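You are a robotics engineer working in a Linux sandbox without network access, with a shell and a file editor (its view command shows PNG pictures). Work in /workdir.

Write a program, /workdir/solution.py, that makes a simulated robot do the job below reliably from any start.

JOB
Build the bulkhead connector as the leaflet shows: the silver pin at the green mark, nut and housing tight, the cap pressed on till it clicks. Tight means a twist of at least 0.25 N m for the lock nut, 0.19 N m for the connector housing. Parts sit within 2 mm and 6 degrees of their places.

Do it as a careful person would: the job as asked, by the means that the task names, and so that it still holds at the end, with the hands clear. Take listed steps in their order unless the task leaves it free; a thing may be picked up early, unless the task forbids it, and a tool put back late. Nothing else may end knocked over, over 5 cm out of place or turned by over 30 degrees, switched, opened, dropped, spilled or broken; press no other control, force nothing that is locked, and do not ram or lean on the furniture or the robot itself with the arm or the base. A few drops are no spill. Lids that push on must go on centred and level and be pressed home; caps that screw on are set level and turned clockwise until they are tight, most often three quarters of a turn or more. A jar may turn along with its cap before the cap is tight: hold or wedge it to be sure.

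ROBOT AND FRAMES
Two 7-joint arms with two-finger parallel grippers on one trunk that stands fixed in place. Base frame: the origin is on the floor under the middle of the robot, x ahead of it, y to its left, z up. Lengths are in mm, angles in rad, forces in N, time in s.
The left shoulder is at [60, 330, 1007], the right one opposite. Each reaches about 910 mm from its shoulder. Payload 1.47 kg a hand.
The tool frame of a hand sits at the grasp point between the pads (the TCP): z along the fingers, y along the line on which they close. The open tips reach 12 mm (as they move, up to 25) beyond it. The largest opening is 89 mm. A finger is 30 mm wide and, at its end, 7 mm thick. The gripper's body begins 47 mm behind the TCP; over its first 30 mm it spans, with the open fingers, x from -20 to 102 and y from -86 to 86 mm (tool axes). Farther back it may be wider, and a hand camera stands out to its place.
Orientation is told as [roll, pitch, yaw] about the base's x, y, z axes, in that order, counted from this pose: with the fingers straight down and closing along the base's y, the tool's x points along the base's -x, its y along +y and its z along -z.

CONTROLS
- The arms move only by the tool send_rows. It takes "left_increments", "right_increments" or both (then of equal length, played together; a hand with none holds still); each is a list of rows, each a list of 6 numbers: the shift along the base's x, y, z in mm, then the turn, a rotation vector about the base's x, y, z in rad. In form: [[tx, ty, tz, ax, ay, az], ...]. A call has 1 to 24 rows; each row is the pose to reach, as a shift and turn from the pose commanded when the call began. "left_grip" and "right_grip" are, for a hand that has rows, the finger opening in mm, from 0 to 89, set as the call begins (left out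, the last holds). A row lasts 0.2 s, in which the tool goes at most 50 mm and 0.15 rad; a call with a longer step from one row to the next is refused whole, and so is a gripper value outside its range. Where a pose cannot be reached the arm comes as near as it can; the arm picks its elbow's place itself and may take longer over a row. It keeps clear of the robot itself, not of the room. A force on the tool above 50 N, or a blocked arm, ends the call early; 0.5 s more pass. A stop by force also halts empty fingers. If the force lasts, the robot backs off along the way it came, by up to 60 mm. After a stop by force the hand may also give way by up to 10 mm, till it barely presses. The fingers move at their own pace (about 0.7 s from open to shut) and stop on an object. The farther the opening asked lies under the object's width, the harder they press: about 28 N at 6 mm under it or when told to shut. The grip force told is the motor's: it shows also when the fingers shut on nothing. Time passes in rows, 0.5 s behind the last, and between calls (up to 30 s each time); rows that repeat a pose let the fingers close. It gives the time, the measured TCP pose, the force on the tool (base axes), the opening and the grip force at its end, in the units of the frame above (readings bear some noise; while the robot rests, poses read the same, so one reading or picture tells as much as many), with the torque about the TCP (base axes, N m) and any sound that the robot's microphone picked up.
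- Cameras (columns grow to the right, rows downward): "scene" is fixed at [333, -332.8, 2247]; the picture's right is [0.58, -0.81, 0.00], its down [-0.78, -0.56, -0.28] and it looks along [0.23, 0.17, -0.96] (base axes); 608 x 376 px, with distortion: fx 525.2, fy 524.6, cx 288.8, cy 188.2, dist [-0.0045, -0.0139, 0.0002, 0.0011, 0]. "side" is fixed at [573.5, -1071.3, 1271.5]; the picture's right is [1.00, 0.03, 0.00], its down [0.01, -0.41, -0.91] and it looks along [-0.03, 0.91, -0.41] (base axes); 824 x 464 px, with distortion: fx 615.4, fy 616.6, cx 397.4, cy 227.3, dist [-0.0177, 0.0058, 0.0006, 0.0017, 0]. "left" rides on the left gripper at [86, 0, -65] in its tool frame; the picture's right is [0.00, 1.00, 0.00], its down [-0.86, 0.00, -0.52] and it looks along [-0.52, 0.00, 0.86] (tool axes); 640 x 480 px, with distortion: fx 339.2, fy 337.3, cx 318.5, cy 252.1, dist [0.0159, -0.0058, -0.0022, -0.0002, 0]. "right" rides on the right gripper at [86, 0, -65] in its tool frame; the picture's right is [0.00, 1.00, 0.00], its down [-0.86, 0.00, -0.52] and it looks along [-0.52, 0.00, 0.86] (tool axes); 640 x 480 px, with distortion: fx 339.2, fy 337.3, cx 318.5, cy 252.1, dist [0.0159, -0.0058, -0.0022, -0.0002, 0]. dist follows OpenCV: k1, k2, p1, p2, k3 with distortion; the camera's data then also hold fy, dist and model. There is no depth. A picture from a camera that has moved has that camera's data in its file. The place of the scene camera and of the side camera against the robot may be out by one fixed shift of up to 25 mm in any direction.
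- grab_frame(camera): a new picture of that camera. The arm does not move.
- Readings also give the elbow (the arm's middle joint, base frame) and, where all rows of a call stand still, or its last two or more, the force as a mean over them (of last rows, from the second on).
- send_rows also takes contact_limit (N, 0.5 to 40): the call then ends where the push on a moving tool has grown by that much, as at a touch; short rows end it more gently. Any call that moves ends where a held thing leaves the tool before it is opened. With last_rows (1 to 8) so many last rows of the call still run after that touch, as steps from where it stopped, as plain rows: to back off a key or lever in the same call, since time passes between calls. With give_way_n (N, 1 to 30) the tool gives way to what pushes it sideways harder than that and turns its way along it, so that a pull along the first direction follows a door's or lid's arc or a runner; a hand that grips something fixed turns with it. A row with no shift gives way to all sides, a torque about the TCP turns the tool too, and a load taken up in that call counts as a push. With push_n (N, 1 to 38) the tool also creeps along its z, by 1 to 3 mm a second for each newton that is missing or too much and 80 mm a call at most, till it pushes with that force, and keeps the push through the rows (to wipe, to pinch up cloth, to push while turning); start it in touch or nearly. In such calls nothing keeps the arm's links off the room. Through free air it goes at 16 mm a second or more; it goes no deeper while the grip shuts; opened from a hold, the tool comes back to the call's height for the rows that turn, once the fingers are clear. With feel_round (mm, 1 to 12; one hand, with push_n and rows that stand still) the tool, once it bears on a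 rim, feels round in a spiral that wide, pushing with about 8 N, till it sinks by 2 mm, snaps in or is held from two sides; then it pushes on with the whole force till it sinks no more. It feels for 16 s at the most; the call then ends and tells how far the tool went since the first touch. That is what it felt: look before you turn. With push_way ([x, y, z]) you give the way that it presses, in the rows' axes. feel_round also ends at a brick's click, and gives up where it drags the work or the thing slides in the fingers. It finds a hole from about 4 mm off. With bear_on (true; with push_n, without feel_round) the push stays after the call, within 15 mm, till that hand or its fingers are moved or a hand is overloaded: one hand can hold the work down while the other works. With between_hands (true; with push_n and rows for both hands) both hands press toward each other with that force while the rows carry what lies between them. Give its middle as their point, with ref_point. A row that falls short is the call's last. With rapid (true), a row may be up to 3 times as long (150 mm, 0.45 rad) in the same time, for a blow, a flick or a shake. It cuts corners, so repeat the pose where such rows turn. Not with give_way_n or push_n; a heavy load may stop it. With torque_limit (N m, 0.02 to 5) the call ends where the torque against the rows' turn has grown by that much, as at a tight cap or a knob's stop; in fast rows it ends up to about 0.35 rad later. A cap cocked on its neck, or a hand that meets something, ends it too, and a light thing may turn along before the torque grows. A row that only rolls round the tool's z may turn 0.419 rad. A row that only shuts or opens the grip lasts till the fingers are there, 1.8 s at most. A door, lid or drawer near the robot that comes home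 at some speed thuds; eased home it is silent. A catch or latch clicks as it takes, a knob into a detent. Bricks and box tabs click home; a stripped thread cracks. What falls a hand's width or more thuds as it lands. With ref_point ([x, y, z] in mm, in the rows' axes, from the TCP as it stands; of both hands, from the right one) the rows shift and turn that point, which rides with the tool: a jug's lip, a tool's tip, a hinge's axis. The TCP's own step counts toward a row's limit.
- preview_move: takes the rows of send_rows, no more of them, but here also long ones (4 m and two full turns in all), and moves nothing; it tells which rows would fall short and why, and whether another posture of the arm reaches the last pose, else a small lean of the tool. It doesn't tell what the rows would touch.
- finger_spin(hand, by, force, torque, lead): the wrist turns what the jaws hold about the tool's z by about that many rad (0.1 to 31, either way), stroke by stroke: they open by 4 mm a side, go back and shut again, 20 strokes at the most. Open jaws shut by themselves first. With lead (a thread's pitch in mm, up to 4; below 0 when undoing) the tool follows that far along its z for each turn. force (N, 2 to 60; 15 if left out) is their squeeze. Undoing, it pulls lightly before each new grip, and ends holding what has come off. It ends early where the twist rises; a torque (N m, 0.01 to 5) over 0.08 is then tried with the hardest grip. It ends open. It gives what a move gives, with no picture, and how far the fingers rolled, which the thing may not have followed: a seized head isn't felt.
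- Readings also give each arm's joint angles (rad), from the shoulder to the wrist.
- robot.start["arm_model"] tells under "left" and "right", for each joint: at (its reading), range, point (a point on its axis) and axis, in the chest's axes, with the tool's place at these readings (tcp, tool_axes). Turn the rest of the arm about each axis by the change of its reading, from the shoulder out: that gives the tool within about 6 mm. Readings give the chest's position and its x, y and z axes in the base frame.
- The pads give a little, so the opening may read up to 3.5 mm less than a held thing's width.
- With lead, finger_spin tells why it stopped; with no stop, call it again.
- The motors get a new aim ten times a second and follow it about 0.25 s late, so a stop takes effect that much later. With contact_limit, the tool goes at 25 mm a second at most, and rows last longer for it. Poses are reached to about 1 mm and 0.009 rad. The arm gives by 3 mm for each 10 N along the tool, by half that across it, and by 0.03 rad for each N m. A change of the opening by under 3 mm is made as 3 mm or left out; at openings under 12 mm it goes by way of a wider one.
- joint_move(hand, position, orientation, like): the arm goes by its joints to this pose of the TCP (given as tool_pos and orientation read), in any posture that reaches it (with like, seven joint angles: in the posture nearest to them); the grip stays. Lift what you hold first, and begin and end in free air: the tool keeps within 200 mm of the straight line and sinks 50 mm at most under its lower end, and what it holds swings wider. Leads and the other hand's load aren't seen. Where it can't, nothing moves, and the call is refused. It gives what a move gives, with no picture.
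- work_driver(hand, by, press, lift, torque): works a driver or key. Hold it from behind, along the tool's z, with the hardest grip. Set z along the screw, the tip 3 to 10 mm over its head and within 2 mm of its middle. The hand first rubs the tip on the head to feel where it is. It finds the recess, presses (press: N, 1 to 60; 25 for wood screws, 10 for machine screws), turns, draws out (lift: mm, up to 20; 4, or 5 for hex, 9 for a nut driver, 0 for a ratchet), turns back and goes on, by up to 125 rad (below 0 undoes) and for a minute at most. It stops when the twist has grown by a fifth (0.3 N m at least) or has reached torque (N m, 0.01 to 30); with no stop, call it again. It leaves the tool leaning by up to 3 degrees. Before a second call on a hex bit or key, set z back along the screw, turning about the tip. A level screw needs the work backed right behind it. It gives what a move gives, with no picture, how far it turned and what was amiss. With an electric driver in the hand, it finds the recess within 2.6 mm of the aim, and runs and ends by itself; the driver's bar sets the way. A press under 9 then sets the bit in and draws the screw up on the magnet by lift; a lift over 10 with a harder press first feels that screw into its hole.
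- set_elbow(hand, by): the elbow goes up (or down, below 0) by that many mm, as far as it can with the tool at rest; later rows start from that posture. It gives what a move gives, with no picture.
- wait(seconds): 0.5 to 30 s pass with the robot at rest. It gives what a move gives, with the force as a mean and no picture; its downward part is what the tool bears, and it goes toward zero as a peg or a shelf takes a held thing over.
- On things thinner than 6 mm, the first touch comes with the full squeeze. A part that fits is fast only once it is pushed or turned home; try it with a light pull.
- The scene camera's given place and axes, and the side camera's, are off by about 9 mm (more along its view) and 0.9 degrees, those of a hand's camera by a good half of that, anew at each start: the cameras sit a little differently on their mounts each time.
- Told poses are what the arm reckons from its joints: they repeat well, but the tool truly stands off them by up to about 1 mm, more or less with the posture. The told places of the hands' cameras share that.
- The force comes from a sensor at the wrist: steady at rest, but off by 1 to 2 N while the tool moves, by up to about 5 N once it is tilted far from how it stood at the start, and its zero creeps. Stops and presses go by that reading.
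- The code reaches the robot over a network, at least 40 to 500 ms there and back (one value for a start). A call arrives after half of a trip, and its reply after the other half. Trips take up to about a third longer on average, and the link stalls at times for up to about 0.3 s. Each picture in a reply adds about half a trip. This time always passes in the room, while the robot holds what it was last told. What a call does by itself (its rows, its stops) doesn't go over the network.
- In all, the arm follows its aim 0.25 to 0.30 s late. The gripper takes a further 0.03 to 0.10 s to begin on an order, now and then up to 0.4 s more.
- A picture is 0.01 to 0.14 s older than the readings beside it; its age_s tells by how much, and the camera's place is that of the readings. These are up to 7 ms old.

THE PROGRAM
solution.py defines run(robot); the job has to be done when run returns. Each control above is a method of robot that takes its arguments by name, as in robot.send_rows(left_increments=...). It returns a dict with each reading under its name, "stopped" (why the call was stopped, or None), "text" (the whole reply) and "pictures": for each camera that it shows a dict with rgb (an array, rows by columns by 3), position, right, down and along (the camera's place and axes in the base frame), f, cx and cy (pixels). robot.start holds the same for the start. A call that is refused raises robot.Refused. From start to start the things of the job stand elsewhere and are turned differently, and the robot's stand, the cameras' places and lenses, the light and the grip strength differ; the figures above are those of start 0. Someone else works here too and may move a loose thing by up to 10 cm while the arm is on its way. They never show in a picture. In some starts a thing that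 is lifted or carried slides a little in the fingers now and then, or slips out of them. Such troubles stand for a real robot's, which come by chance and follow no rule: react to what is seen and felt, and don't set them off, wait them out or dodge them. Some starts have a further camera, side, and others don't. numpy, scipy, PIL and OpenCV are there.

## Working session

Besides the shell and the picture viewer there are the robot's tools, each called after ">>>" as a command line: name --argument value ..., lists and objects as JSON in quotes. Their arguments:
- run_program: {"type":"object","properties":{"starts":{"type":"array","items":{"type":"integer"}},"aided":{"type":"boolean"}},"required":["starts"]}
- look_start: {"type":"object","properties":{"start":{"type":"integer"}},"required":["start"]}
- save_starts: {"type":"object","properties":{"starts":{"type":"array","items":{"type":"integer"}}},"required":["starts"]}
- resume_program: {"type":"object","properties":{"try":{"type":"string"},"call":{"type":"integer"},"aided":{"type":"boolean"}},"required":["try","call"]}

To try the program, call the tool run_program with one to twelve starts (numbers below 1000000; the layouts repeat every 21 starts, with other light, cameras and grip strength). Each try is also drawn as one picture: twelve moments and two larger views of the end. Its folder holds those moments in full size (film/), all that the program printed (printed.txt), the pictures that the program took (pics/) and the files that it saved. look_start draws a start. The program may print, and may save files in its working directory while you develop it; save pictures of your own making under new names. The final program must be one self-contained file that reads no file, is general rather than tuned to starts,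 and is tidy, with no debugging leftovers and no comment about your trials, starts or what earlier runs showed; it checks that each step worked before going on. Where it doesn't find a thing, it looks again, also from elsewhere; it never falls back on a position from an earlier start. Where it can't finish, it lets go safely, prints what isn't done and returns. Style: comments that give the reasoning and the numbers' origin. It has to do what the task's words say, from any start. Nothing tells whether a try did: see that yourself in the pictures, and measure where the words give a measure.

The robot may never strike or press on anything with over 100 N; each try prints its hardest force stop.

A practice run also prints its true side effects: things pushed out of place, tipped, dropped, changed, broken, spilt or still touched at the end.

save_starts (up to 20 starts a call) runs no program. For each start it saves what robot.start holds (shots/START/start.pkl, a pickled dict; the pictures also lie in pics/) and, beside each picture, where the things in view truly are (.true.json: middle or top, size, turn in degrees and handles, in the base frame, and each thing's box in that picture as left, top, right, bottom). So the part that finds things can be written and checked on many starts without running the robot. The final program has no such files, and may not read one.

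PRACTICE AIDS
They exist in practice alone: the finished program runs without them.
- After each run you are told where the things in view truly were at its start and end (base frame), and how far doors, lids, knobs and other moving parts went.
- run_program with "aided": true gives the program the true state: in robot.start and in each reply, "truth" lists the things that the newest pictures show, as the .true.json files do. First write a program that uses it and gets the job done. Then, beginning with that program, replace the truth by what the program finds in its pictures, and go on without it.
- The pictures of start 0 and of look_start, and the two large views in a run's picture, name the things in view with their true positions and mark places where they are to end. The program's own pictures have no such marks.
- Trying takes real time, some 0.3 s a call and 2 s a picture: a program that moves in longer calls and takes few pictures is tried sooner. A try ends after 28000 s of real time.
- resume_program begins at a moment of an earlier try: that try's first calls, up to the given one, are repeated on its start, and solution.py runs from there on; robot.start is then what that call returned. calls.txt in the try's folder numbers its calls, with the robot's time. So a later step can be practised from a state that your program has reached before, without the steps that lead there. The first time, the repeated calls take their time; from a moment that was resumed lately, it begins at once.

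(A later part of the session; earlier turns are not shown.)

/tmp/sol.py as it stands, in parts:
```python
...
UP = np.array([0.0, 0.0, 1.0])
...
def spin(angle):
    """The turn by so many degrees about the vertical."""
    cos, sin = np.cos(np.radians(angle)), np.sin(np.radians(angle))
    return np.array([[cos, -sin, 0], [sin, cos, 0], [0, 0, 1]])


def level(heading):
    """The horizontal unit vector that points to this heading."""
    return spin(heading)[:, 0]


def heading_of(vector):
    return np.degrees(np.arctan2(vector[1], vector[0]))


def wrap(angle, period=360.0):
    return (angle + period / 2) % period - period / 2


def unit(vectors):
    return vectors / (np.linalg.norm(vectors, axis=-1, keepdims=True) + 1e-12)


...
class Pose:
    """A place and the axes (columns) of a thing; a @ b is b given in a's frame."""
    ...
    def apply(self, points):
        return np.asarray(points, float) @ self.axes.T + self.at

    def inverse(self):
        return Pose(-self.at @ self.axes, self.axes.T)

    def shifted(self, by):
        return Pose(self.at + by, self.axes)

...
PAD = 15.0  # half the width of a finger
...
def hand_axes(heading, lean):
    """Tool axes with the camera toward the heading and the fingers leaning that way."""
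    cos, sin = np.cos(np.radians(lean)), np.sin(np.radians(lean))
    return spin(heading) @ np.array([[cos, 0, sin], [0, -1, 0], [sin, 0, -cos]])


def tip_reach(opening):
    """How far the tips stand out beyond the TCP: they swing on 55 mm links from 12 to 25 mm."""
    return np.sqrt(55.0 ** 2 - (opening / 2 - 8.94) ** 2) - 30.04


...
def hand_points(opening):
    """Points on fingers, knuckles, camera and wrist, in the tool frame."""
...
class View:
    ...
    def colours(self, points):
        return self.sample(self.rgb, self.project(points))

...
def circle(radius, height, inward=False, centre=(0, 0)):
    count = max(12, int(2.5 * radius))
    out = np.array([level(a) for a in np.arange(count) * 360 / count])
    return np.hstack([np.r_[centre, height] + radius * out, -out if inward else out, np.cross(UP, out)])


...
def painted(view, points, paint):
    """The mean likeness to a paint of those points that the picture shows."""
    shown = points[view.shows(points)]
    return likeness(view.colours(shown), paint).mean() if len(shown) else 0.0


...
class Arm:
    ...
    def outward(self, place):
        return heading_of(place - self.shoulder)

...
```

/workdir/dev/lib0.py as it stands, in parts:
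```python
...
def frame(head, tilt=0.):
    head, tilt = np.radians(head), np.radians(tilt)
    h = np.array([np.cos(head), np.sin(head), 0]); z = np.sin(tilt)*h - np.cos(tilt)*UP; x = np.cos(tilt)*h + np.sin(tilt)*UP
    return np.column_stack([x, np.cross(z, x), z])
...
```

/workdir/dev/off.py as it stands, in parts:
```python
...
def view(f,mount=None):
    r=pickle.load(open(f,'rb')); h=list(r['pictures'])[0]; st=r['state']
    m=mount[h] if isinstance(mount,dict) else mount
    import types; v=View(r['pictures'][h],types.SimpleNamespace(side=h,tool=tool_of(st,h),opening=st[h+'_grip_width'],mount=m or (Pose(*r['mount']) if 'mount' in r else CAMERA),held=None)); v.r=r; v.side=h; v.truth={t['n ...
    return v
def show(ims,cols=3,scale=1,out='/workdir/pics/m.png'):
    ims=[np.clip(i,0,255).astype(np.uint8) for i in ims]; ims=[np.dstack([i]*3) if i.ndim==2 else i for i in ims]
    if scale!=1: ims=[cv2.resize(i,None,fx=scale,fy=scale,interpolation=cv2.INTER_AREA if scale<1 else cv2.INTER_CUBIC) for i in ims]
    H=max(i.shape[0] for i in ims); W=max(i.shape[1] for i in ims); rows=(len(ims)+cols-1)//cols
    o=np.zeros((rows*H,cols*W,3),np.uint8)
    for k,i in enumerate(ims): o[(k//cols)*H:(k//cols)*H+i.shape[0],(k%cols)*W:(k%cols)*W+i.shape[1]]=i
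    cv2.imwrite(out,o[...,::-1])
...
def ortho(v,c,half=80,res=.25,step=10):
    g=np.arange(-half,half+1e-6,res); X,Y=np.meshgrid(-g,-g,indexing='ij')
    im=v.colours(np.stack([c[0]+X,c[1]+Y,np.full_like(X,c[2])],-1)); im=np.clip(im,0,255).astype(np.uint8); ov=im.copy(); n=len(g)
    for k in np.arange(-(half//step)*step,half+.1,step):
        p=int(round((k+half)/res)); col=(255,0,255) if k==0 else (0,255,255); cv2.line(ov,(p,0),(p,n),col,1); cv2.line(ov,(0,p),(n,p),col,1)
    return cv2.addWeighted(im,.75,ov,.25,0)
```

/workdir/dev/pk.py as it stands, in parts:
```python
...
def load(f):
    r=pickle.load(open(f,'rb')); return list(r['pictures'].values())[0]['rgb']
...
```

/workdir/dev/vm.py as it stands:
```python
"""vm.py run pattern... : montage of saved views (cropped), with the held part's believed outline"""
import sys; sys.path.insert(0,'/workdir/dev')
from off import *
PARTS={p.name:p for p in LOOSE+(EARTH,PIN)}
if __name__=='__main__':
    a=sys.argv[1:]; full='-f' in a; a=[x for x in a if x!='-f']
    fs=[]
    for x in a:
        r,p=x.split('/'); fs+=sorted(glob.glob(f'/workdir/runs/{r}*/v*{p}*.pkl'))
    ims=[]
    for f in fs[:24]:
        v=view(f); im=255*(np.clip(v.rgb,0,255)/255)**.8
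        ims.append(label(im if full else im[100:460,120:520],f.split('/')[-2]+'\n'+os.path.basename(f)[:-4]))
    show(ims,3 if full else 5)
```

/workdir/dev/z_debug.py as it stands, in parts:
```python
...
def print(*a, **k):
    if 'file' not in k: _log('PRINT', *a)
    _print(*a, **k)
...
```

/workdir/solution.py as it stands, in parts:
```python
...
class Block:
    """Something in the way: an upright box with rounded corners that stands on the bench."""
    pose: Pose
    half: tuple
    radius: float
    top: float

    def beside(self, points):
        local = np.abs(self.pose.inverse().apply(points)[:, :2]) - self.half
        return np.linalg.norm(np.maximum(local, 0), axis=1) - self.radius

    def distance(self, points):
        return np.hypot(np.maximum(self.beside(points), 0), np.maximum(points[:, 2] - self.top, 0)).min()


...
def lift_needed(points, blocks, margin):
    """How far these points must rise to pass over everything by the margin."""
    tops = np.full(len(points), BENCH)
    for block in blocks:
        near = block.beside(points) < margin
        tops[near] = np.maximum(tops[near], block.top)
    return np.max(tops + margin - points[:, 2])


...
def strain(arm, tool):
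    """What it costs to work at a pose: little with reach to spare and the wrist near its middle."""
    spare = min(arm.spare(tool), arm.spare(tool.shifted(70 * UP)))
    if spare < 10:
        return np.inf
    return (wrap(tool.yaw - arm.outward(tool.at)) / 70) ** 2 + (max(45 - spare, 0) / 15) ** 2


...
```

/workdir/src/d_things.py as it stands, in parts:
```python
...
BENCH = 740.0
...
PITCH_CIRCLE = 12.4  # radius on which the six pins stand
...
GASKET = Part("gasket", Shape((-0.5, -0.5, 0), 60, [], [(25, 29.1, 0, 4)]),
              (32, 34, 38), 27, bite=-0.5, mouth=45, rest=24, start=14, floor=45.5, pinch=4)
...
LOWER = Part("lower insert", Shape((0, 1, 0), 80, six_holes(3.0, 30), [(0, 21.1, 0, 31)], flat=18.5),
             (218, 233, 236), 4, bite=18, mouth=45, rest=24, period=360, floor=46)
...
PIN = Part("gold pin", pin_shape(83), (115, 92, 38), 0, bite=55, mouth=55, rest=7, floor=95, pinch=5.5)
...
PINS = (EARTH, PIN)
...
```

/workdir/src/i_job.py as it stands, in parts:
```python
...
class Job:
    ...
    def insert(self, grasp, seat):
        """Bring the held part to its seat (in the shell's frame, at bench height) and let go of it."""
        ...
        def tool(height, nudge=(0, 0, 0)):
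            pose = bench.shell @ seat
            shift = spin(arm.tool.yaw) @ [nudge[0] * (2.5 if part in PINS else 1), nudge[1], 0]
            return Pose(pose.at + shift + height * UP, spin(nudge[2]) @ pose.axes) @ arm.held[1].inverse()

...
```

```bash
cd /workdir; sed -n '/STEP cap/,$p' runs/024_start1/log.txt | cut -c1-220; echo; cat runs/024_start6/log.txt | cut -c1-200 | tail -12; echo; sed -n '/STEP lower/,$p' runs/024_start7/log.txt | cut -c1-250 | head -40; echo; grep -h "inhand" runs/024_*/log.txt | grep -v " pin " | cut -c9-200
```

```text
STEP cap call 328 cpu 22
 take cap right h33 lean 19 turn -4 gap 7 [ 676.7 -300.6  740. ] yaw -1.5 tilt 0.0 spare 177
  look v054_cap_take call 331
  resight [ 676.2 -301.5  740. ] yaw -7.3 tilt 0.0 [0.98] err [ 0.2 -0.5  0.5] dyaw 0.0 truetilt 0
    r lower t800 n8 [ 671.3 -303.9  768.3] e [-0.2  0.6  0.4] h33 F [-0.1 -0.4  0.1] Mz 0.01 w 68.8 0.1 
    r grip t802 n1 [ 671.3 -303.9  768.5] e [0.  0.  0.2] h33 F [-0.2 -0.4  0.2] Mz 0.01 w 54.7 16.8 
  look v055_cap_insert call 337
  inhand cap moved [-0.2 -0.6 -0.6] [0.1 0.7 0. ] [0.8, 0.8] | before err [ 0.4 -0.7  0.2] dyaw 0.0 truetilt 0 | after err [ 0.6 -1.3 -0.4] dyaw 0.0 truetilt 0
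  anchor [665.5  -0.4 739.2] yaw -0.0 tilt 0.0 | shell [-0.5  0.1 -0. ] yaw -0.3 tilt 0.0 [([665.0, 0.0], -90.0)] [1.0, 1.0]
    r lower t812 n8 [660.2  -2.4 857.3] e [ 0.4 -0.   1.5] h29 F [-0.5  0.2  2.2] Mz 0.0 w 54.7 16.5 
    r grip t814 n1 [660.4  -2.7 855.8] e [ 0.2 -0.3 -1.5] h29 F [-0.4  0.   0.1] Mz -0.01 w 64.8 0.1 
  look v056_cap_look_at call 343
  anchor [665.4  -0.1 739.3] yaw 0.1 tilt 0.0 | shell [-0.6  0.3 -0. ] yaw -0.6 tilt 0.0 [([665.0, 0.0], -90.0)] [1.0, 1.0]
  inspect cap want 89 [ 0.5 -0.4 89.4] yaw 0.0 tilt 1.1 [1.0] err [ 0.5 -0.4  0.2] dyaw 0.0 truetilt 0
    l lower t830 n7 [664.9   0.2 868.5] e [ 0. -0.  3.] h-29 F [-0.4  0.3  0.2] Mz -0.01 w 0.0 21.8 ['heard: snap', 'stopped in row 7 (left hand): F']
    l press t833 n8 [665.9  -0.5 868.3] e [ 1.  -0.7 -0.2] h-29 F [-7.5  3.5 19.7] Mz 0.02 w 0.0 22.2 
    l glide t835 n6 [664.4   0.3 876.6] e [ -1.5   0.8 -16.7] h-29 F [-0.4  0.2 -0.6] Mz -0.01 w 0.0 22.6 
  press cap (20,) above 0.8
    l lower t842 n6 [665.1   0.5 868.5] e [0.2 0.3 3. ] h-29 F [-1.3  0.8  3.4] Mz 0.0 w 0.0 22.0 
    l press t844 n8 [665.2   0.4 868.4] e [ 0.1 -0.1 -0.1] h-29 F [-12.1   6.   28.1] Mz 0.05 w 0.0 22.0 
    l glide t846 n6 [664.8   0.6 870.7] e [ -0.4   0.2 -22.7] h-29 F [-0.4  0.2 -0.5] Mz -0.01 w 0.0 22.4 
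  press cap (28,) above 0.9
    l lower t853 n7 [664.9   0.6 868.5] e [0.  0.4 3. ] h-29 F [-1.5  1.   3.7] Mz 0.0 w 0.0 22.1 
    l press t856 n8 [664.8   0.5 868.3] e [-0.1 -0.1 -0.2] h-29 F [-15.9   8.1  35.6] Mz 0.06 w 0.0 22.1 
    l glide t858 n6 [664.8   0.6 868.5] e [  0.    0.1 -24.8] h-29 F [-1.8  0.9  4.9] Mz 0.01 w 0.0 21.5 
  press cap (36,) above 0.8
PRINT Stopped: the cap does not click. Not done: cap.
    l glide t859 n5 [665.3   0.6 877.1] e [ 0.5  0.  -3.4] h-29 F [-0.3  0.3 -0.6] Mz -0.02 w 0.0 22.4 
END call 364 cpu 22

  look v004_survey_look_at call 11
  look v005_survey_look_at call 14
  look v006_survey_look_at call 16
  look v007_survey_look_at call 18
  look v008_survey_look_at call 20
  look v009_survey_look_at call 22
  calib left [-4.4  2.6  8.7] [-0.02, 0.19, -0.05] [714.6  50.9 739.5] yaw -0.0 tilt 0.0
  look v010_survey_look_at call 25
  look v011_survey_look_at call 27
  look v012_survey_look_at call 29
PRINT Stopped: the right camera does not show the fixture clearly. Not done: finding the parts, gasket, lock nut, lower insert, pins, seal disc, upper insert, housing, coding ring, cap.
END call 31 cpu 3

STEP lower_insert call 125 cpu 18
 take lower insert left h4 lean 25 turn 41 gap 7 [848.  379.3 740. ] yaw 129.7 tilt 0.0 spare 38
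  look v023_lower_insert_take call 127
  resight [847.7 380.1 740. ] yaw 129.5 tilt 0.0 [0.98] err [ 1.  -0.5  0.5] dyaw -0.5 truetilt 0
    l lower t332 n8 [841.9 380.5 785.3] e [ 0.3  0.8 -0.4] h4 F [0.1 0.5 0. ] Mz -0.02 w 56.1 0.0 
    l grip t334 n1 [841.9 380.5 785.8] e [0.  0.  0.5] h4 F [ 0.4  0.5 -0.2] Mz -0.02 w 41.9 27.1 
  look v024_lower_insert_set_down call 133
  inhand lower insert moved [0.  0.1 0.2] [ 0.1  0.3 -0.1] [0.77, 0.77] | before err [ 0.3  0.4 -0.3] dyaw -0.3 truetilt 0 | after err [ 0.3  0.5 -0.2] dyaw -0.4 truetilt 0
    l lower t342 n12 [576.8 370.3 785.8] e [ 1.3 -0.6  2.2] h46 F [ 0.1  0.6 -0.6] Mz -0.03 w 41.9 27.3 ['stopped in row 12 (left hand): F']
    l grip t343 n1 [576.8 370.3 785.9] e [0.  0.  0.1] h46 F [ 0.3  0.5 -0.7] Mz 0.0 w 52.1 0.1 
 take lower insert left h-55 lean 19 turn 98 gap 7 [580. 375. 740.] yaw 171.1 tilt 0.0 spare 240
  look v025_lower_insert_take call 139
  resight [580.5 374.5 740. ] yaw 171.3 tilt 0.0 [0.98] err [0.4 0.5 0.5] dyaw 0.3 truetilt 0
    l lower t355 n8 [577.  380.1 785.6] e [0.2 0.3 0.4] h-55 F [0.5 0.3 0.5] Mz -0.02 w 56.1 0.1 
    l grip t357 n1 [576.9 380.2 785.6] e [-0.1  0.1  0. ] h-55 F [0.8 0.7 0.5] Mz -0.04 w 41.9 27.7 
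    l glide t363 n23 [655.5  64.3 841.5] e [-4.9 19.1 -0.7] h37 F [ 0.2  0.2 -0.6] Mz 0.01 w 34.6 0.0 ['stopped in row 19 (left hand): the held thing left the tool; the commanded pose is now the measured one']
PRINT the lower insert slipped out of the fingers; looking again
  look v026_lower_insert_look_at call 147
  look v027_lower_insert_look_at call 149
  look v028_lower_insert_look_at call 151
  look v029_lower_insert_look_at call 154
  look v030_lower_insert_look_at call 156
  look v031_lower_insert_look_at call 158
  look v032_lower_insert_look_at call 160
  look v033_lower_insert_look_at call 162
  look v034_lower_insert_look_at call 164
  look v035_lower_insert_look_at call 167
  look v036_lower_insert_look_at call 169
  look v037_lower_insert_look_at call 171
  look v038_lower_insert_look_at call 173
PRINT Stopped: the lower insert is lost. Not done: lower insert, pins, seal disc, upper insert, housing, coding ring, cap.
END call 175 cpu 24

 gasket moved [-2.4 -0.4  1.9] [-6.2 -0.3 -2.4] [0.14, 0.63] | before err [ 3.  -1.3 -1.3] dyaw 0.0 truetilt 5 | after err [ 0.8 -0.3  0.5] dyaw 0.0 truetilt 5
 gasket moved [-0.1 -0.1  0. ] [ 0.5 -2.4  0.8] [0.66, 0.71] | before err [ 0.2 -0.3  0.1] dyaw 0.0 truetilt 4 | after err [-0.  -0.3  0.2] dyaw 0.0 truetilt 4
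 gasket moved [0.1 0.1 0.7] [1.1 0.4 0.5] [0.53, 0.53] | before err [ 0.1 -0.7  0.6] dyaw 0.0 truetilt 2 | after err [ 0.2 -0.7  1.3] dyaw 0.0 truetilt 2
 lock nut moved [-0.6 -0.  -0.8] [-0.1 -0.3 -0. ] [0.71, 0.51] | before err [ 0.7 -0.6 -0.4] dyaw 0.0 truetilt 0 | after err [ 0.1 -0.3 -1.2] dyaw 0.0 truetilt 0
 lower insert moved [ 0.2 -0.3  0.6] [0.1 1.1 0.6] [0.76, 0.76] | before err [-1.  -0.3  0.3] dyaw -0.6 truetilt 0 | after err [-0.6 -0.6  0.9] dyaw 0.0 truetilt 0
 seal disc moved [-0.9 -0.1 -2.3] [0.  1.3 1.4] [0.63, 0.68] | before err [-0.1 -0.3 -0.2] dyaw -0.0 truetilt 0 | after err [-0.8 -0.3 -2.5] dyaw 1.4 truetilt 0
 upper insert moved [-0.4 -0.4 -0.8] [0.2 1.2 0.4] [0.79, 0.79] | before err [-0.1 -0.4 -0.4] dyaw -0.5 truetilt 0 | after err [-0.4 -0.8 -1.2] dyaw -0.1 truetilt 0
 housing moved [-2.1 -0.  -1.8] [ 0.2  1.3 -0. ] [0.48, 0.47] | before err [ 0.4  0.3 -0.5] dyaw 0.0 truetilt 0 | after err [ 0.  -1.  -2.3] dyaw 0.0 truetilt 0
 coding ring moved [-1.  -0.3 -2.2] [0.  2.2 0.1] [0.68, 0.69] | before err [-0.2  0.7 -0.3] dyaw 0.0 truetilt 0 | after err [-0.8  0.  -2.5] dyaw 0.0 truetilt 0
 coding ring moved [-0.7 -0.   1.2] [0.1 8.8 0. ] [0.73, 0.72] | before err [-0.  -0.1 -2.5] dyaw 0.0 truetilt 7 | after err [ 0.  -0.1 -1.4] dyaw 0.0 truetilt 7
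 coding ring moved [-0.2  0.  -0.6] [ 0.   2.1 -0. ] [0.73, 0.73] | before err [ 0. -0. -2.] dyaw 0.0 truetilt 2 | after err [ 0.  -0.  -2.6] dyaw 0.0 truetilt 2
 cap moved [-0.8 -0.2 -1.5] [-0.1  0.5  0. ] [0.85, 0.81] | before err [-0.2  0.5  0.4] dyaw 0.0 truetilt 0 | after err [-0.8  0.  -1.1] dyaw 0.0 truetilt 0
 gasket moved [-1.7 -0.9  2.7] [-7.4 -2.1 -0.6] [0.21, 0.65] | before err [ 2.8 -2.2 -2. ] dyaw 0.0 truetilt 8 | after err [ 0.9 -1.9  0.6] dyaw 0.0 truetilt 8
 gasket moved [-0.2 -0.1  0.2] [ 0.6 -1.3  1.3] [0.59, 0.59] | before err [ 1.3 -1.4  1.3] dyaw 0.0 truetilt 3 | after err [ 1.  -1.4  1.5] dyaw 0.0 truetilt 3
 lock nut moved [-0.3 -0.4 -0.2] [-0.2 -0.   0.1] [0.68, 0.68] | before err [ 1.1 -1.3 -0. ] dyaw 0.0 truetilt 0 | after err [ 0.6 -1.5 -0.2] dyaw 0.0 truetilt 0
 lower insert moved [ 0.  -0.6  1.4] [-0.2  1.   0. ] [0.78, 0.78] | before err [-0.8 -0.4 -0.6] dyaw 0.2 truetilt 0 | after err [-0.2 -0.6  0.8] dyaw 0.2 truetilt 0
 seal disc moved [-1.7 -0.4 -2.8] [-0.4  3.9  1. ] [0.55, 0.56] | before err [ 1.4 -0.7 -0.3] dyaw -0.4 truetilt 0 | after err [-0.1 -0.5 -3.1] dyaw 0.5 truetilt 0
 seal disc moved [-0.2 -0.1 -0.4] [-0.2  2.  -0.8] [0.56, 0.56] | before err [ 0.2 -0.3 -2.9] dyaw 1.1 truetilt 4 | after err [ 0.2 -0.4 -3.2] dyaw 0.3 truetilt 4
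 upper insert moved [-1.  -0.6 -0.8] [-0.2  0.   0.2] [0.79, 0.79] | before err [ 0.3  0.1 -0.2] dyaw -0.5 truetilt 0 | after err [-0.1 -0.9 -1. ] dyaw -0.3 truetilt 0
 housing moved [-1.7 -0.3 -0.7] [ 0.5  1.5 -0.1] [0.68, 0.68] | before err [ 0.4 -0.7 -0.3] dyaw 0.0 truetilt 0 | after err [ 0.6 -1.8 -1. ] dyaw 0.0 truetilt 0
 coding ring moved [-0.  -0.6 -1.5] [-0.   2.6  0.1] [0.69, 0.7] | before err [-0.5 -0.2  0.5] dyaw 0.0 truetilt 0 | after err [-0.6 -0.7 -1. ] dyaw 0.0 truetilt 0
 coding ring moved [-0. -0. -0.] [0.1 0.2 0. ] [0.7, 0.7] | before err [ 0.3 -1.3 -1.2] dyaw 0.0 truetilt 3 | after err [ 0.2 -1.3 -1.3] dyaw 0.0 truetilt 3
 cap moved [-0.2 -0.6 -0.6] [0.1 0.7 0. ] [0.8, 0.8] | before err [ 0.4 -0.7  0.2] dyaw 0.0 truetilt 0 | after err [ 0.6 -1.3 -0.4] dyaw 0.0 truetilt 0
 gasket moved [-2.1 -0.4  2.7] [-5.9 -2.1 -2.1] [0.23, 0.68] | before err [ 3.3 -2.  -0.9] dyaw 0.0 truetilt 6 | after err [ 1.3 -1.2  1.8] dyaw 0.0 truetilt 6
 gasket moved [-0.  -0.   0.3] [ 0.7 -0.9  0.7] [0.52, 0.56] | before err [ 0.9 -0.8  1.3] dyaw 0.0 truetilt 2 | after err [ 0.8 -0.8  1.6] dyaw 0.0 truetilt 2
 lock nut moved [-0.1 -0.2 -0.3] [ 0.  -1.   0.1] [0.53, 0.53] | before err [-0.2 -0.2 -0. ] dyaw 0.0 truetilt 0 | after err [-0.2 -0.5 -0.3] dyaw 0.0 truetilt 0
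 lower insert moved [ 0.2  0.1 -0.1] [ 0.2 -0.4 -0.1] [0.82, 0.82] | before err [-0.3 -1.1 -0.8] dyaw -0.1 truetilt 1 | after err [-0.2 -1.1 -0.9] dyaw -0.2 truetilt 1
 lower insert moved [-0.4  0.2  1.3] [0.2 1.1 0.2] [0.74, 0.74] | before err [ 0.1 -0.5 -0.1] dyaw 0.0 truetilt 1 | after err [-0.  -0.5  1.2] dyaw 0.3 truetilt 1
 seal disc moved [-1.4 -0.1 -2. ] [0.  1.7 1.8] [0.54, 0.6] | before err [ 0.7 -1.1  0.1] dyaw -0.4 truetilt 0 | after err [-0.6 -0.9 -1.9] dyaw 1.5 truetilt 0
 seal disc moved [-0.3  0.1 -0.5] [-0.1  0.9 -0. ] [0.6, 0.6] | before err [-0.5 -0.9 -2.1] dyaw 1.7 truetilt 1 | after err [-0.7 -0.8 -2.6] dyaw 1.7 truetilt 1
 upper insert moved [-0.  -0.2  0.1] [-0.1  0.9 -0.5] [0.8, 0.82] | before err [ 0.1 -0.6 -0.5] dyaw 0.8 truetilt 0 | after err [ 0.  -0.8 -0.4] dyaw 0.2 truetilt 0
 housing moved [-2.1 -0.4 -1.5] [ 0.1  1.1 -0. ] [0.48, 0.45] | before err [ 0.3  0.2 -0.4] dyaw 0.0 truetilt 0 | after err [ 0.2 -1.5 -1.9] dyaw 0.0 truetilt 0
 housing moved [ 0.1 -0.  -0. ] [-0.  -0.2  0. ] [0.47, 0.45] | before err [ 0.3 -2.  -1. ] dyaw 0.0 truetilt 1 | after err [ 0.3 -2.  -1. ] dyaw 0.0 truetilt 1
 coding ring moved [ 0.3 -0.1 -1. ] [-0.1  2.2  0. ] [0.71, 0.72] | before err [-0.6 -0.3  0.3] dyaw 0.0 truetilt 0 | after err [-0.2 -0.6 -0.7] dyaw 0.0 truetilt 0
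 cap moved [-0.4 -0.4 -0.8] [0.1 0.1 0. ] [0.81, 0.81] | before err [-0.3 -0.2 -0.7] dyaw 0.0 truetilt 1 | after err [-0.4 -0.7 -1.4] dyaw 0.0 truetilt 1
 gasket moved [-0.4 -0.7  1.3] [-3.6 -1.7  1.4] [0.63, 0.66] | before err [ 1.   0.3 -0.6] dyaw 0.0 truetilt 4 | after err [ 0.4 -0.1  0.7] dyaw 0.0 truetilt 4
 gasket moved [ 0.1 -0.1 -0.2] [-0.2 -0.4  0.3] [0.64, 0.64] | before err [ 0.6 -0.3 -0.1] dyaw 0.0 truetilt 0 | after err [ 0.6 -0.4 -0.4] dyaw 0.0 truetilt 0
 lock nut moved [-0.3 -0.3 -0.2] [-0.  -0.9  0.1] [0.63, 0.66] | before err [ 0.2 -0.1 -0.4] dyaw 0.0 truetilt 0 | after err [-0.2 -0.3 -0.6] dyaw 0.0 truetilt 0
 lower insert moved [-0.3 -0.1  0.7] [ 0.1  0.2 -0. ] [0.81, 0.81] | before err [0.5 0.5 0.2] dyaw 0.1 truetilt 0 | after err [0.4 0.2 0.9] dyaw 0.1 truetilt 0
 seal disc moved [-1.7 -0.  -2.6] [ 0.1  3.1 -1.4] [0.56, 0.56] | before err [ 0.4 -0.7  0.6] dyaw 0.2 truetilt 0 | after err [-0.6 -1.8 -2. ] dyaw -1.2 truetilt 0
 seal disc moved [-0.1 -0.  -0.1] [ 0.2 -0.2 -0.9] [0.55, 0.56] | before err [-0.6 -2.2 -2.5] dyaw -0.6 truetilt 3 | after err [-0.6 -2.3 -2.5] dyaw -1.5 truetilt 3
 upper insert moved [-1.  -0.1 -1.8] [ 0.1 -0.1  0.1] [0.77, 0.76] | before err [ 0.2 -0.2  0.2] dyaw -0.2 truetilt 0 | after err [-0.7  0.2 -1.6] dyaw -0.1 truetilt 0
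 housing moved [-1.4  0.1 -0.8] [-0.1  0.7  0. ] [0.58, 0.46] | before err [-0.2 -1.   0.5] dyaw 0.0 truetilt 0 | after err [-1.1 -1.5 -0.4] dyaw 0.0 truetilt 0
 coding ring moved [-1.6 -0.1 -1.9] [-0.4  1.9  0. ] [0.63, 0.63] | before err [ 0.7 -0.2 -0.1] dyaw 0.0 truetilt 0 | after err [-0.7  0.2 -2. ] dyaw 0.0 truetilt 0
 cap moved [-0.1  0.1 -0.3] [-0.  -0.3 -0. ] [0.96, 0.96] | before err [-0.2 -0.5  0.4] dyaw 0.0 truetilt 0 | after err [-0.4 -0.5  0.1] dyaw 0.0 truetilt 0
 gasket moved [-1.1 -0.5  1.6] [-2.8 -1.1  0.5] [0.37, 0.59] | before err [ 2.3 -0.6 -1.4] dyaw 0.0 truetilt 3 | after err [ 1.1 -0.5  0.2] dyaw 0.0 truetilt 3
 gasket moved [-0.1 -0.1 -0. ] [ 0.1 -0.7  0.6] [0.67, 0.67] | before err [ 0.9 -0.9  0.3] dyaw 0.0 truetilt 1 | after err [ 0.7 -0.9  0.3] dyaw 0.0 truetilt 1
 lock nut moved [ 0.1 -0.2  0.3] [-0.2 -0.7  0. ] [0.68, 0.44] | before err [ 0.9 -0.7  0.1] dyaw 0.0 truetilt 0 | after err [ 0.8 -0.9  0.4] dyaw 0.0 truetilt 0
 lower insert moved [0.  0.1 0.2] [ 0.1  0.3 -0.1] [0.77, 0.77] | before err [ 0.3  0.4 -0.3] dyaw -0.3 truetilt 0 | after err [ 0.3  0.5 -0.2] dyaw -0.4 truetilt 0
 gasket moved [-1.5  0.2  1.6] [-1.8 -0.3 -2.5] [0.67, 0.67] | before err [ 3.  -0.  -0.9] dyaw 0.0 truetilt 1 | after err [1.8 0.9 0.7] dyaw 0.0 truetilt 1
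 gasket moved [ 0. -0.  0.] [ 0.3 -0.2  0.3] [0.65, 0.65] | before err [0.7 1.1 0.8] dyaw 0.0 truetilt 1 | after err [0.7 1.  0.8] dyaw 0.0 truetilt 1
 lock nut moved [-1.   0.3  0. ] [ 0.1 -0.  -0.1] [0.69, 0.54] | before err [1.5 0.3 0. ] dyaw 0.0 truetilt 0 | after err [0.8 1.  0. ] dyaw 0.0 truetilt 0
 lower insert moved [-1.   0.4 -0.2] [0.3 1.  0.9] [0.69, 0.68] | before err [ 0.2  0.1 -0.8] dyaw 0.3 truetilt 0 | after err [-0.1  0.8 -1.1] dyaw 1.2 truetilt 0
 seal disc moved [-0.1  0.2 -0.7] [ 0.2  1.6 -2.2] [0.51, 0.5] | before err [0.7 0.  0.1] dyaw -0.3 truetilt 0 | after err [ 0.6  0.2 -0.6] dyaw -2.5 truetilt 0
 seal disc moved [-0.1  0.  -0.1] [ 0.1  0.4 -0.8] [0.54, 0.51] | before err [ 0.1  0.7 -0.2] dyaw -2.1 truetilt 2 | after err [-0.   0.8 -0.4] dyaw -2.9 truetilt 2
 upper insert moved [-0.1  0.3  0.3] [ 0.1  1.1 -0.2] [0.81, 0.81] | before err [0.2 1.2 0.6] dyaw -0.1 truetilt 0 | after err [0.2 1.5 0.9] dyaw -0.3 truetilt 0
 housing moved [-0.4  0.1  0.7] [-0.4  0.9  0. ] [0.59, 0.63] | before err [ 0.4  0.8 -0.4] dyaw 0.0 truetilt 0 | after err [0.1 0.9 0.3] dyaw 0.0 truetilt 0
 coding ring moved [-0.8  0.4 -1.1] [-0.1  3.  -0.1] [0.7, 0.7] | before err [0.7 0.9 0.1] dyaw 0.0 truetilt 0 | after err [ 0.4  1.6 -1. ] dyaw 0.0 truetilt 0
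 coding ring moved [-0.   0.  -0.1] [-0.2  0.3 -0. ] [0.7, 0.7] | before err [ 0.7  1.4 -0.7] dyaw 0.0 truetilt 3 | after err [ 0.7  1.4 -0.8] dyaw 0.0 truetilt 3
 cap moved [1.  0.2 0.2] [ 0.2  2.5 -0. ] [0.85, 0.94] | before err [0.3 0.1 0.7] dyaw 0.0 truetilt 0 | after err [1.3 0.9 0.9] dyaw 0.0 truetilt 0
 cap moved [0.2 0.  0.4] [ 0.1 -2.   0. ] [0.93, 0.93] | before err [1.8 0.2 0.8] dyaw 0.0 truetilt 2 | after err [1.7 0.2 1.3] dyaw 0.0 truetilt 2
 gasket moved [-1.2  0.2  1. ] [ 0.3 -0.6 -0.8] [0.69, 0.72] | before err [ 0.7 -1.1 -0.4] dyaw 0.0 truetilt 1 | after err [-0.5 -1.4  0.6] dyaw 0.0 truetilt 1
 lock nut moved [-0.8 -0.3 -1.1] [ 0.  -0.1  0.1] [0.73, 0.48] | before err [0.7 0.1 0.2] dyaw 0.0 truetilt 0 | after err [-0.1  0.2 -0.9] dyaw 0.0 truetilt 0
 lower insert moved [-0.6 -0.3 -0.2] [0.2 1.1 0.1] [0.69, 0.72] | before err [ 0.4 -0.6  0.1] dyaw -0.5 truetilt 0 | after err [-0.  -0.5 -0.1] dyaw -0.4 truetilt 0
 seal disc moved [-1.2 -0.3 -2.2] [-0.   2.3 -1.4] [0.54, 0.5] | before err [-1.6 -1.   0.1] dyaw -0.9 truetilt 0 | after err [-2.5 -1.6 -2.1] dyaw -2.4 truetilt 0
 seal disc moved [-0.2  0.1 -0.4] [ 0.1  0.8 -0.3] [0.57, 0.57] | before err [-2.4 -1.8 -2.8] dyaw -2.1 truetilt 3 | after err [-2.5 -1.8 -3.1] dyaw -2.4 truetilt 3
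 upper insert moved [-1.  -0.4 -1.5] [-0.2  0.2 -0.2] [0.68, 0.68] | before err [0.7 0.1 0.4] dyaw -0.0 truetilt 0 | after err [-0.3  0.2 -1.1] dyaw -0.2 truetilt 0
 housing moved [-1.4 -0.  -1.2] [ 0.1  0.7 -0. ] [0.56, 0.47] | before err [-0.1 -1.3  0.5] dyaw 0.0 truetilt 0 | after err [-0.4 -2.2 -0.6] dyaw 0.0 truetilt 0
 coding ring moved [-0.9 -0.3 -2.5] [-0.   2.5  0. ] [0.69, 0.68] | before err [0.2 0.4 0.2] dyaw 0.0 truetilt 0 | after err [-0.5  0.5 -2.3] dyaw 0.0 truetilt 0
 cap moved [-0.3 -0.1 -0.6] [0.  1.4 0. ] [0.8, 0.81] | before err [-0.2 -1.  -0.5] dyaw 0.0 truetilt 0 | after err [-0.3 -1.2 -1.1] dyaw 0.0 truetilt 0
```

```bash
cd /workdir; cat > dev/moves.py <<'EOF'
"""when did loose things change place, by the truth in the saved views"""
import sys,glob,pickle,numpy as np,os
for r in sorted(sum([glob.glob('/workdir/runs/'+a+'*') for a in sys.argv[1:]],[])):
    last={}
    for f in sorted(glob.glob(r+'/v*.pkl')):
        d=pickle.load(open(f,'rb')); n=os.path.basename(f)[:-4]
        for t in d['truth']:
            if 'centre' not in t or 'pin' in t['name']: continue
            c=np.array(t['centre']); k=t['name']
            if k in last and np.linalg.norm(c-last[k][0])>4 and abs(c[2]-last[k][0][2])<6 and c[2]<772 and last[k][0][2]<772: print(os.path.basename(r),k,last[k][1],last[k][0],'->',n,c,t['tilt'])
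            last[k]=(c,n)
EOF
python dev/moves.py 022 023 024
```

```text
022_start3 lower insert v021_nut_look_at [718. 298. 755.] -> v022_lower_insert_take [793. 340. 755.] 0
023_start3 seal disc v043_seal_take [564.  43. 744.] -> v044_seal_look_at [568.  46. 744.] 0
023_start3 dust cap v061_cap_take [ 694. -354.  747.] -> v062_cap_look_at [ 688. -351.  747.] 0
024_start4 connector housing v048_upper_insert_look_at [ 775. -174.  770.] -> v049_housing_take [ 822. -116.  770.] 0
024_start5 lower insert v021_nut_look_at [835.  65. 755.] -> v022_lower_insert_take [789.  42. 755.] 0
024_start7 lock nut v017_gasket_insert [762. 345. 745.] -> v018_nut_take [778. 443. 745.] 0
024_start7 lower insert v025_lower_insert_take [580. 373. 755.] -> v026_lower_insert_look_at [679. 141. 760.] 90
024_start8 lock nut v017_gasket_insert [706. 313. 745.] -> v018_nut_take [742. 269. 745.] 0
```

```bash
cd /workdir; cat > /tmp/t.py <<'EOF'
import sys; sys.path.insert(0,'/workdir/dev')
from vm import *
s=pickle.load(open(glob.glob('shots/0/start.pkl')[0],'rb'))
for j in s['arm_model']['right']['joints'] if 'joints' in s['arm_model']['right'] else [s['arm_model']['right']]: print(j)
ims=[]
for r in sorted(glob.glob('runs/02[34]_*')):
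    for f in sorted(glob.glob(r+'/v*pins_look_at.pkl'))[1:]+sorted(glob.glob(r+'/v*lower_insert_look_at.pkl'))[:1]:
        v=view(f); shell=Pose(*v.r['bench']['shell']); core=shell@Pose(*v.r['core'])
        out=[]
        for h in range(6):
            pts=core.apply(circle(1.5,55,centre=(PITCH_CIRCLE*level(60*h))[:2])[:,:3]); c=v.colours(pts)
            out.append('%s g%.2f'%(np.median(c,0).round().astype(int),painted(v,pts,PIN.paint)))
        print(f[5:32],*out)
        ims.append(ortho(v,core.at+55*UP,32,.2,100))
show(ims,6)
EOF
python /tmp/t.py
```

```text
{'at': [-0.98175, -0.26354, 0.12915, 2.15269, 0.03526, 1.25053, 2.27329], 'range': [[-3.05433, 3.05433], [-2.02458, 2.05949], [-3.05433, 3.05433], [-0.05236, 3.15905], [-3.05433, 3.05433], [-1.65806, 3.10669], [-3.05433, 3.05433]], 'point': [[60.0, -330.0, 0.0], [60.0, -330.0, 0.0], [17.6, -266.5, 282.9], [51.1, -304.6, 296.4], [279.1, -569.5, 262.1], [279.1, -569.5, 262.1], [328.2, -627.5, 165.1]], 'axis': [[0.0, 0.0, 1.0], [0.8315, 0.5556, 0.0], [-0.1447, 0.2166, 0.9655], [0.7554, 0.6544, -0.0336], [0.6134, -0.7243, -0.3149], [0.7631, 0.6463, -0.0002], [-0.0002, 0.0, -1.0]], 'slides': [False, False, False, False, False, False, False], 'tcp': [328.2, -627.5, 15.3], 'tool_axes': [[-1.0, -0.0003, 0.0002], [-0.0003, 1.0, 0.0], [-0.0002, 0.0, -1.0]]}
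023_start2/v040_pins_look_a [115 116  98] g0.05 [98 80 38] g0.89 [95 83 42] g0.69 [108  91  47] g0.79 [102  79  34] g0.94 [105  81  32] g0.95
023_start2/v024_lower_inser [23 22 14] g0.07 [22 19 12] g0.06 [15 14  9] g0.05 [24 22 14] g0.07 [26 26 16] g0.06 [23 22 13] g0.06
023_start3/v042_pins_look_a [109  84  32] g0.94 [123 122 113] g0.07 [109  90  41] g0.83 [105  83  38] g0.91 [111  84  35] g0.93 [119  91  37] g0.97
023_start3/v024_lower_inser [20 18 13] g0.05 [26 25 18] g0.06 [33 32 24] g0.07 [30 30 22] g0.06 [22 22 16] g0.04 [20 19 14] g0.04
024_start0/v039_pins_look_a [124 123 106] g0.07 [113  90  41] g0.89 [101  87  40] g0.91 [101  80  33] g0.88 [105  82  29] g0.90 [110  87  35] g0.98
024_start0/v025_lower_inser [18 16  8] g0.08 [10  9  5] g0.02 [13 12  4] g0.03 [13 12  6] g0.03 [11 10  5] g0.03 [19 17  9] g0.05
024_start1/v038_pins_look_a [136 138 122] g0.05 [112  92  48] g0.84 [92 84 47] g0.62 [111  93  47] g0.87 [103  82  34] g0.94 [123 100  45] g0.96
024_start1/v024_lower_inser [23 23 15] g0.04 [22 22 15] g0.05 [29 28 20] g0.07 [23 23 18] g0.04 [27 26 19] g0.04 [29 28 21] g0.05
024_start4/v040_pins_look_a [125 125 109] g0.05 [85 66 29] g0.91 [91 85 46] g0.69 [96 83 41] g0.84 [95 77 34] g0.95 [114  92  43] g0.96
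024_start4/v026_lower_inser [14 14  9] g0.03 [21 22 15] g0.04 [19 18 11] g0.04 [16 15 10] g0.05 [13 12  6] g0.04 [17 15  9] g0.05
024_start5/v040_pins_look_a [143 145 127] g0.05 [124 100  51] g0.86 [111  93  39] g0.88 [110  87  40] g0.78 [110  85  35] g0.92 [121  96  44] g0.95
024_start5/v023_lower_inser [28 33 17] g0.09 [ 5  7 13] g0.00 [ 6  9 17] g0.00 [28 33 13] g0.16 [26 32 13] g0.15 [26 31 12] g0.14
024_start7/v026_lower_inser [3 5 9] g0.00 [ 3  6 11] g0.00 [ 4  7 14] g0.00 [ 6 10 19] g0.00 [ 7 13 23] g0.00 [ 6 10 19] g0.00
024_start8/v039_pins_look_a [155 153 132] g0.07 [97 80 31] g0.70 [106  93  42] g0.85 [108  85  40] g0.90 [120  92  36] g0.90 [125  97  38] g0.95
024_start8/v025_lower_inser [16 16 10] g0.04 [21 21 16] g0.04 [17 15 10] g0.03 [18 16 11] g0.06 [20 18 13] g0.05 [36 34 25] g0.06
024_start9/v042_pins_look_a [137 139 123] g0.05 [121 103  55] g0.78 [97 86 48] g0.74 [102  84  41] g0.89 [109  88  39] g0.93 [120  98  44] g0.96
024_start9/v028_lower_inser [8 8 5] g0.02 [17 16 11] g0.02 [18 16 11] g0.05 [17 16 11] g0.04 [16 15  9] g0.05 [17 15 10] g0.04
```

View /workdir/pics/m.png

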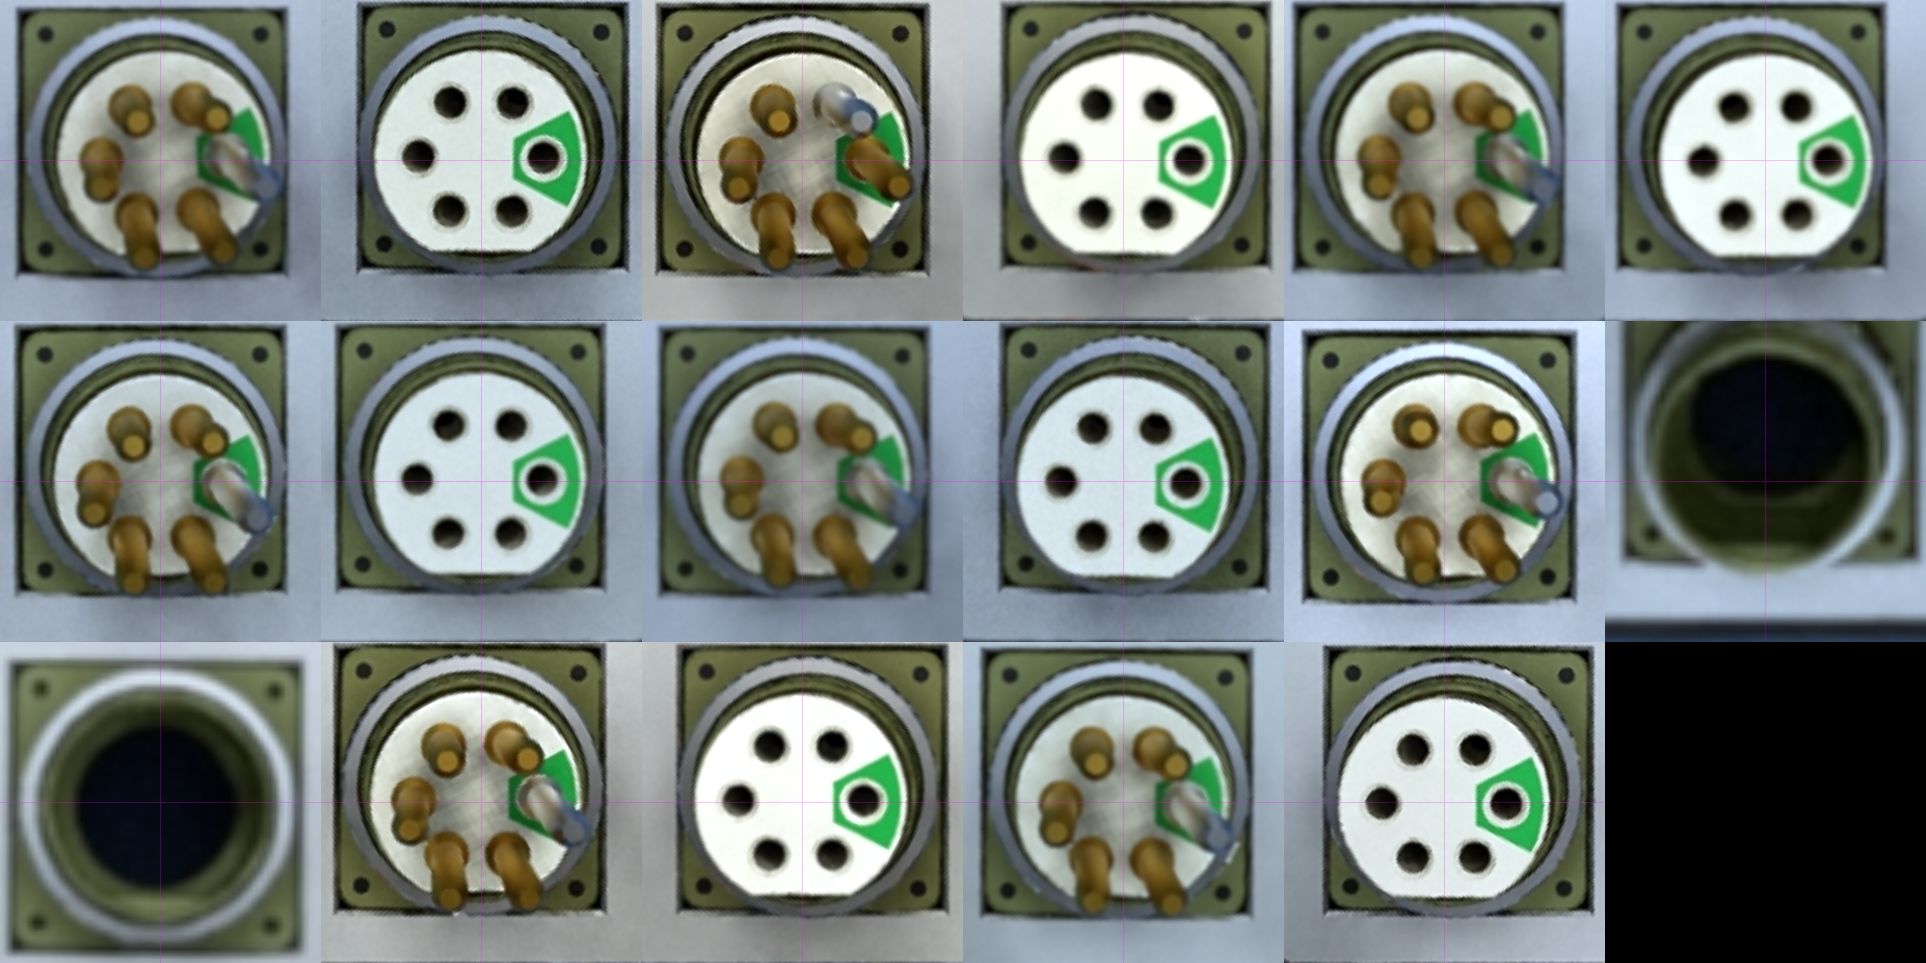

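```bash
cd /workdir; mkdir -p old; cp -r src old/src_024; cat > src/g_plan.py <<'EOF'


# ---------------------------------------------------------------------------------------------
# Keeping clear of things, and choosing how to take them
# ---------------------------------------------------------------------------------------------

@dataclass
class Block:
    """Something in the way: an upright box with rounded corners that stands on the bench."""
    pose: Pose
    half: tuple
    radius: float
    top: float

    def beside(self, points):
        local = np.abs(self.pose.inverse().apply(points)[:, :2]) - self.half
        return np.linalg.norm(np.maximum(local, 0), axis=1) - self.radius

    def distance(self, points):
        return np.hypot(np.maximum(self.beside(points), 0), np.maximum(points[:, 2] - self.top, 0)).min()


def block_of(part, pose):
    axis = pose.axes[:, 2]
    return Block(Pose(part.middle(pose), spin(heading_of(axis))), (part.height / 2 * np.hypot(*axis[:2]), 0),
                 part.radius, pose.apply(part.cloud)[:, 2].max())


def clearance(points, blocks):
    return min((block.distance(points) for block in blocks), default=np.inf)


def lift_needed(points, blocks, margin):
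    """How far these points must rise to pass over everything by the margin."""
    tops = np.full(len(points), BENCH)
    for block in blocks:
        near = block.beside(points) < margin
        tops[near] = np.maximum(tops[near], block.top)
    return np.max(tops + margin - points[:, 2])


@dataclass
class Grasp:
    """A way to hold a part, and the pose in which it is to arrive."""
    arm: Arm
    part: Part
    hold: Pose  # the tool in the part's frame
    target: Pose
    gap: float = 7.0  # between each open finger and the part

    @property
    def opening(self):
        return round(self.part.width + 2 * self.gap)

    def room(self, pose, blocks):
        """How far the open hand stays from other things. What the part lies on may be touched."""
        hand = (pose @ self.hold).apply(hand_points(self.opening))
        ground = pose.apply(self.part.cloud)[:, 2].min() + 2
        if lift_needed(hand, [block for block in blocks if block.top < ground], 0) > 3:
            return 0.0
        return clearance(hand, [block for block in blocks if block.top >= ground])


def pinching(part, corner, heading, lean):
    """The tool's pose when the fingers, shut on a part, reach lowest at this place."""
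    axes = hand_axes(heading, lean)
    return Pose(corner - axes @ [-np.copysign(PAD, lean), 0, tip_reach(part.width)], axes)


def holds(arm, part, source):
    """Ways to hold a part as it lies: how awkward each is, and the tool in the part's frame."""
    if source.tilt > 45:  # on its side: across its axis, with the fingers down to below its middle
        axis = source.axes[:, 2]
        across = unit(np.cross(UP, axis))
        side = source.inverse() @ Pose(source.at, np.column_stack([axis, across, np.cross(axis, across)]))
        depth = min(part.width / 2 - 1, 9)
        for along, heading, lean in itertools.product(part.waists, (0, 180), (-30, 0, 19, 45, 60)):
            yield (lean / 40) ** 2, side @ pinching(part, np.array([along, 0, -depth]), heading, lean)
        return
    for lean, off in itertools.product((6, 12, 19, 25, 31, 38, 45), range(-120, 121, 10)):
        heading = arm.outward(source.at) + off - source.yaw
        if part is LOWER and abs(wrap(heading, 180)) < 33:
            continue  # a pad that lands on or beside the key flat would turn it in the fingers
        # Leaning fingers reach lowest with one corner. That goes just behind the part's axis, so
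        # that the pads still cover about two thirds of the height that upright ones would.
        behind = min(0.35 * (part.height - part.bite) / np.tan(np.radians(lean)), 13)
        corner = part.bite * UP - behind * level(heading)
        if part is GASKET:  # it would fold if squeezed across, so it is pinched by its wall
            corner = corner + part.face * level(heading + 90 * arm.sign)
        yield ((lean - 19) / 11) ** 2, pinching(part, corner, heading, lean)


def strain(arm, tool):
    """What it costs to work at a pose: little with reach to spare and the wrist near its middle."""
    spare = min(arm.spare(tool), arm.spare(tool.shifted(70 * UP)))
    if spare < 10:
        return np.inf
    return (wrap(tool.yaw - arm.outward(tool.at)) / 70) ** 2 + (max(45 - spare, 0) / 15) ** 2


def choose_grasp(arms, part, source, target, period, at_source, at_target):
    """The easiest clear way to carry a part to a target that may be turned by whole periods, or None."""
    options = []
    for arm in arms:
        for cost, hold in holds(arm, part, source):
            cost += strain(arm, source @ hold)
            heading = (target @ hold).yaw
            for aside in (0, 40, -40, 75, -75, 110, -110) if cost < np.inf else ():
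                turn = arm.outward(target.at) + aside - heading
                if period:
                    turn -= wrap(turn, period)
                elif part in PINS:  # along or across the pitch circle, so that no miss ends in the next hole
                    turn += wrap(target.yaw - heading - turn, 90)
                turned = Pose(target.at, spin(turn) @ target.axes)
                options.append((cost + strain(arm, turned @ hold), Grasp(arm, part, hold, turned)))
    best, least = None, np.inf
    for cost, grasp in sorted(options, key=lambda option: option[0]):
        if cost >= least:
            break
        for gap in (4.5,) if part is GASKET else (7.0, 4.0):
            grasp = replace(grasp, gap=gap)
            room = min(grasp.room(source, at_source), grasp.room(grasp.target, at_target))
            total = cost + (max(9 - room, 0) / 3) ** 2 + (7 - gap) / 3
            if room > 1.5 and total < least:
                best, least = grasp, total
    return best
EOF
cat > /tmp/t.py <<'EOF'
import sys; sys.path.insert(0,'/workdir/dev')
from vm import *
ims=[]
for r in ['024_start0','024_start5']:
  for n in ('v005','v006','v008'):
    v=view(glob.glob(f'runs/{r}/{n}*')[0]); v2=view(glob.glob(f'runs/{r}/v016*')[0]); v.arm.mount=Pose(*v2.r['mount']) if v2.side==v.side else v.arm.mount
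    ims.append(255*(np.clip(v.rgb,0,255)/255)**.7)
show(ims,3)
EOF
python /tmp/t.py
```

```text
(no output)
```

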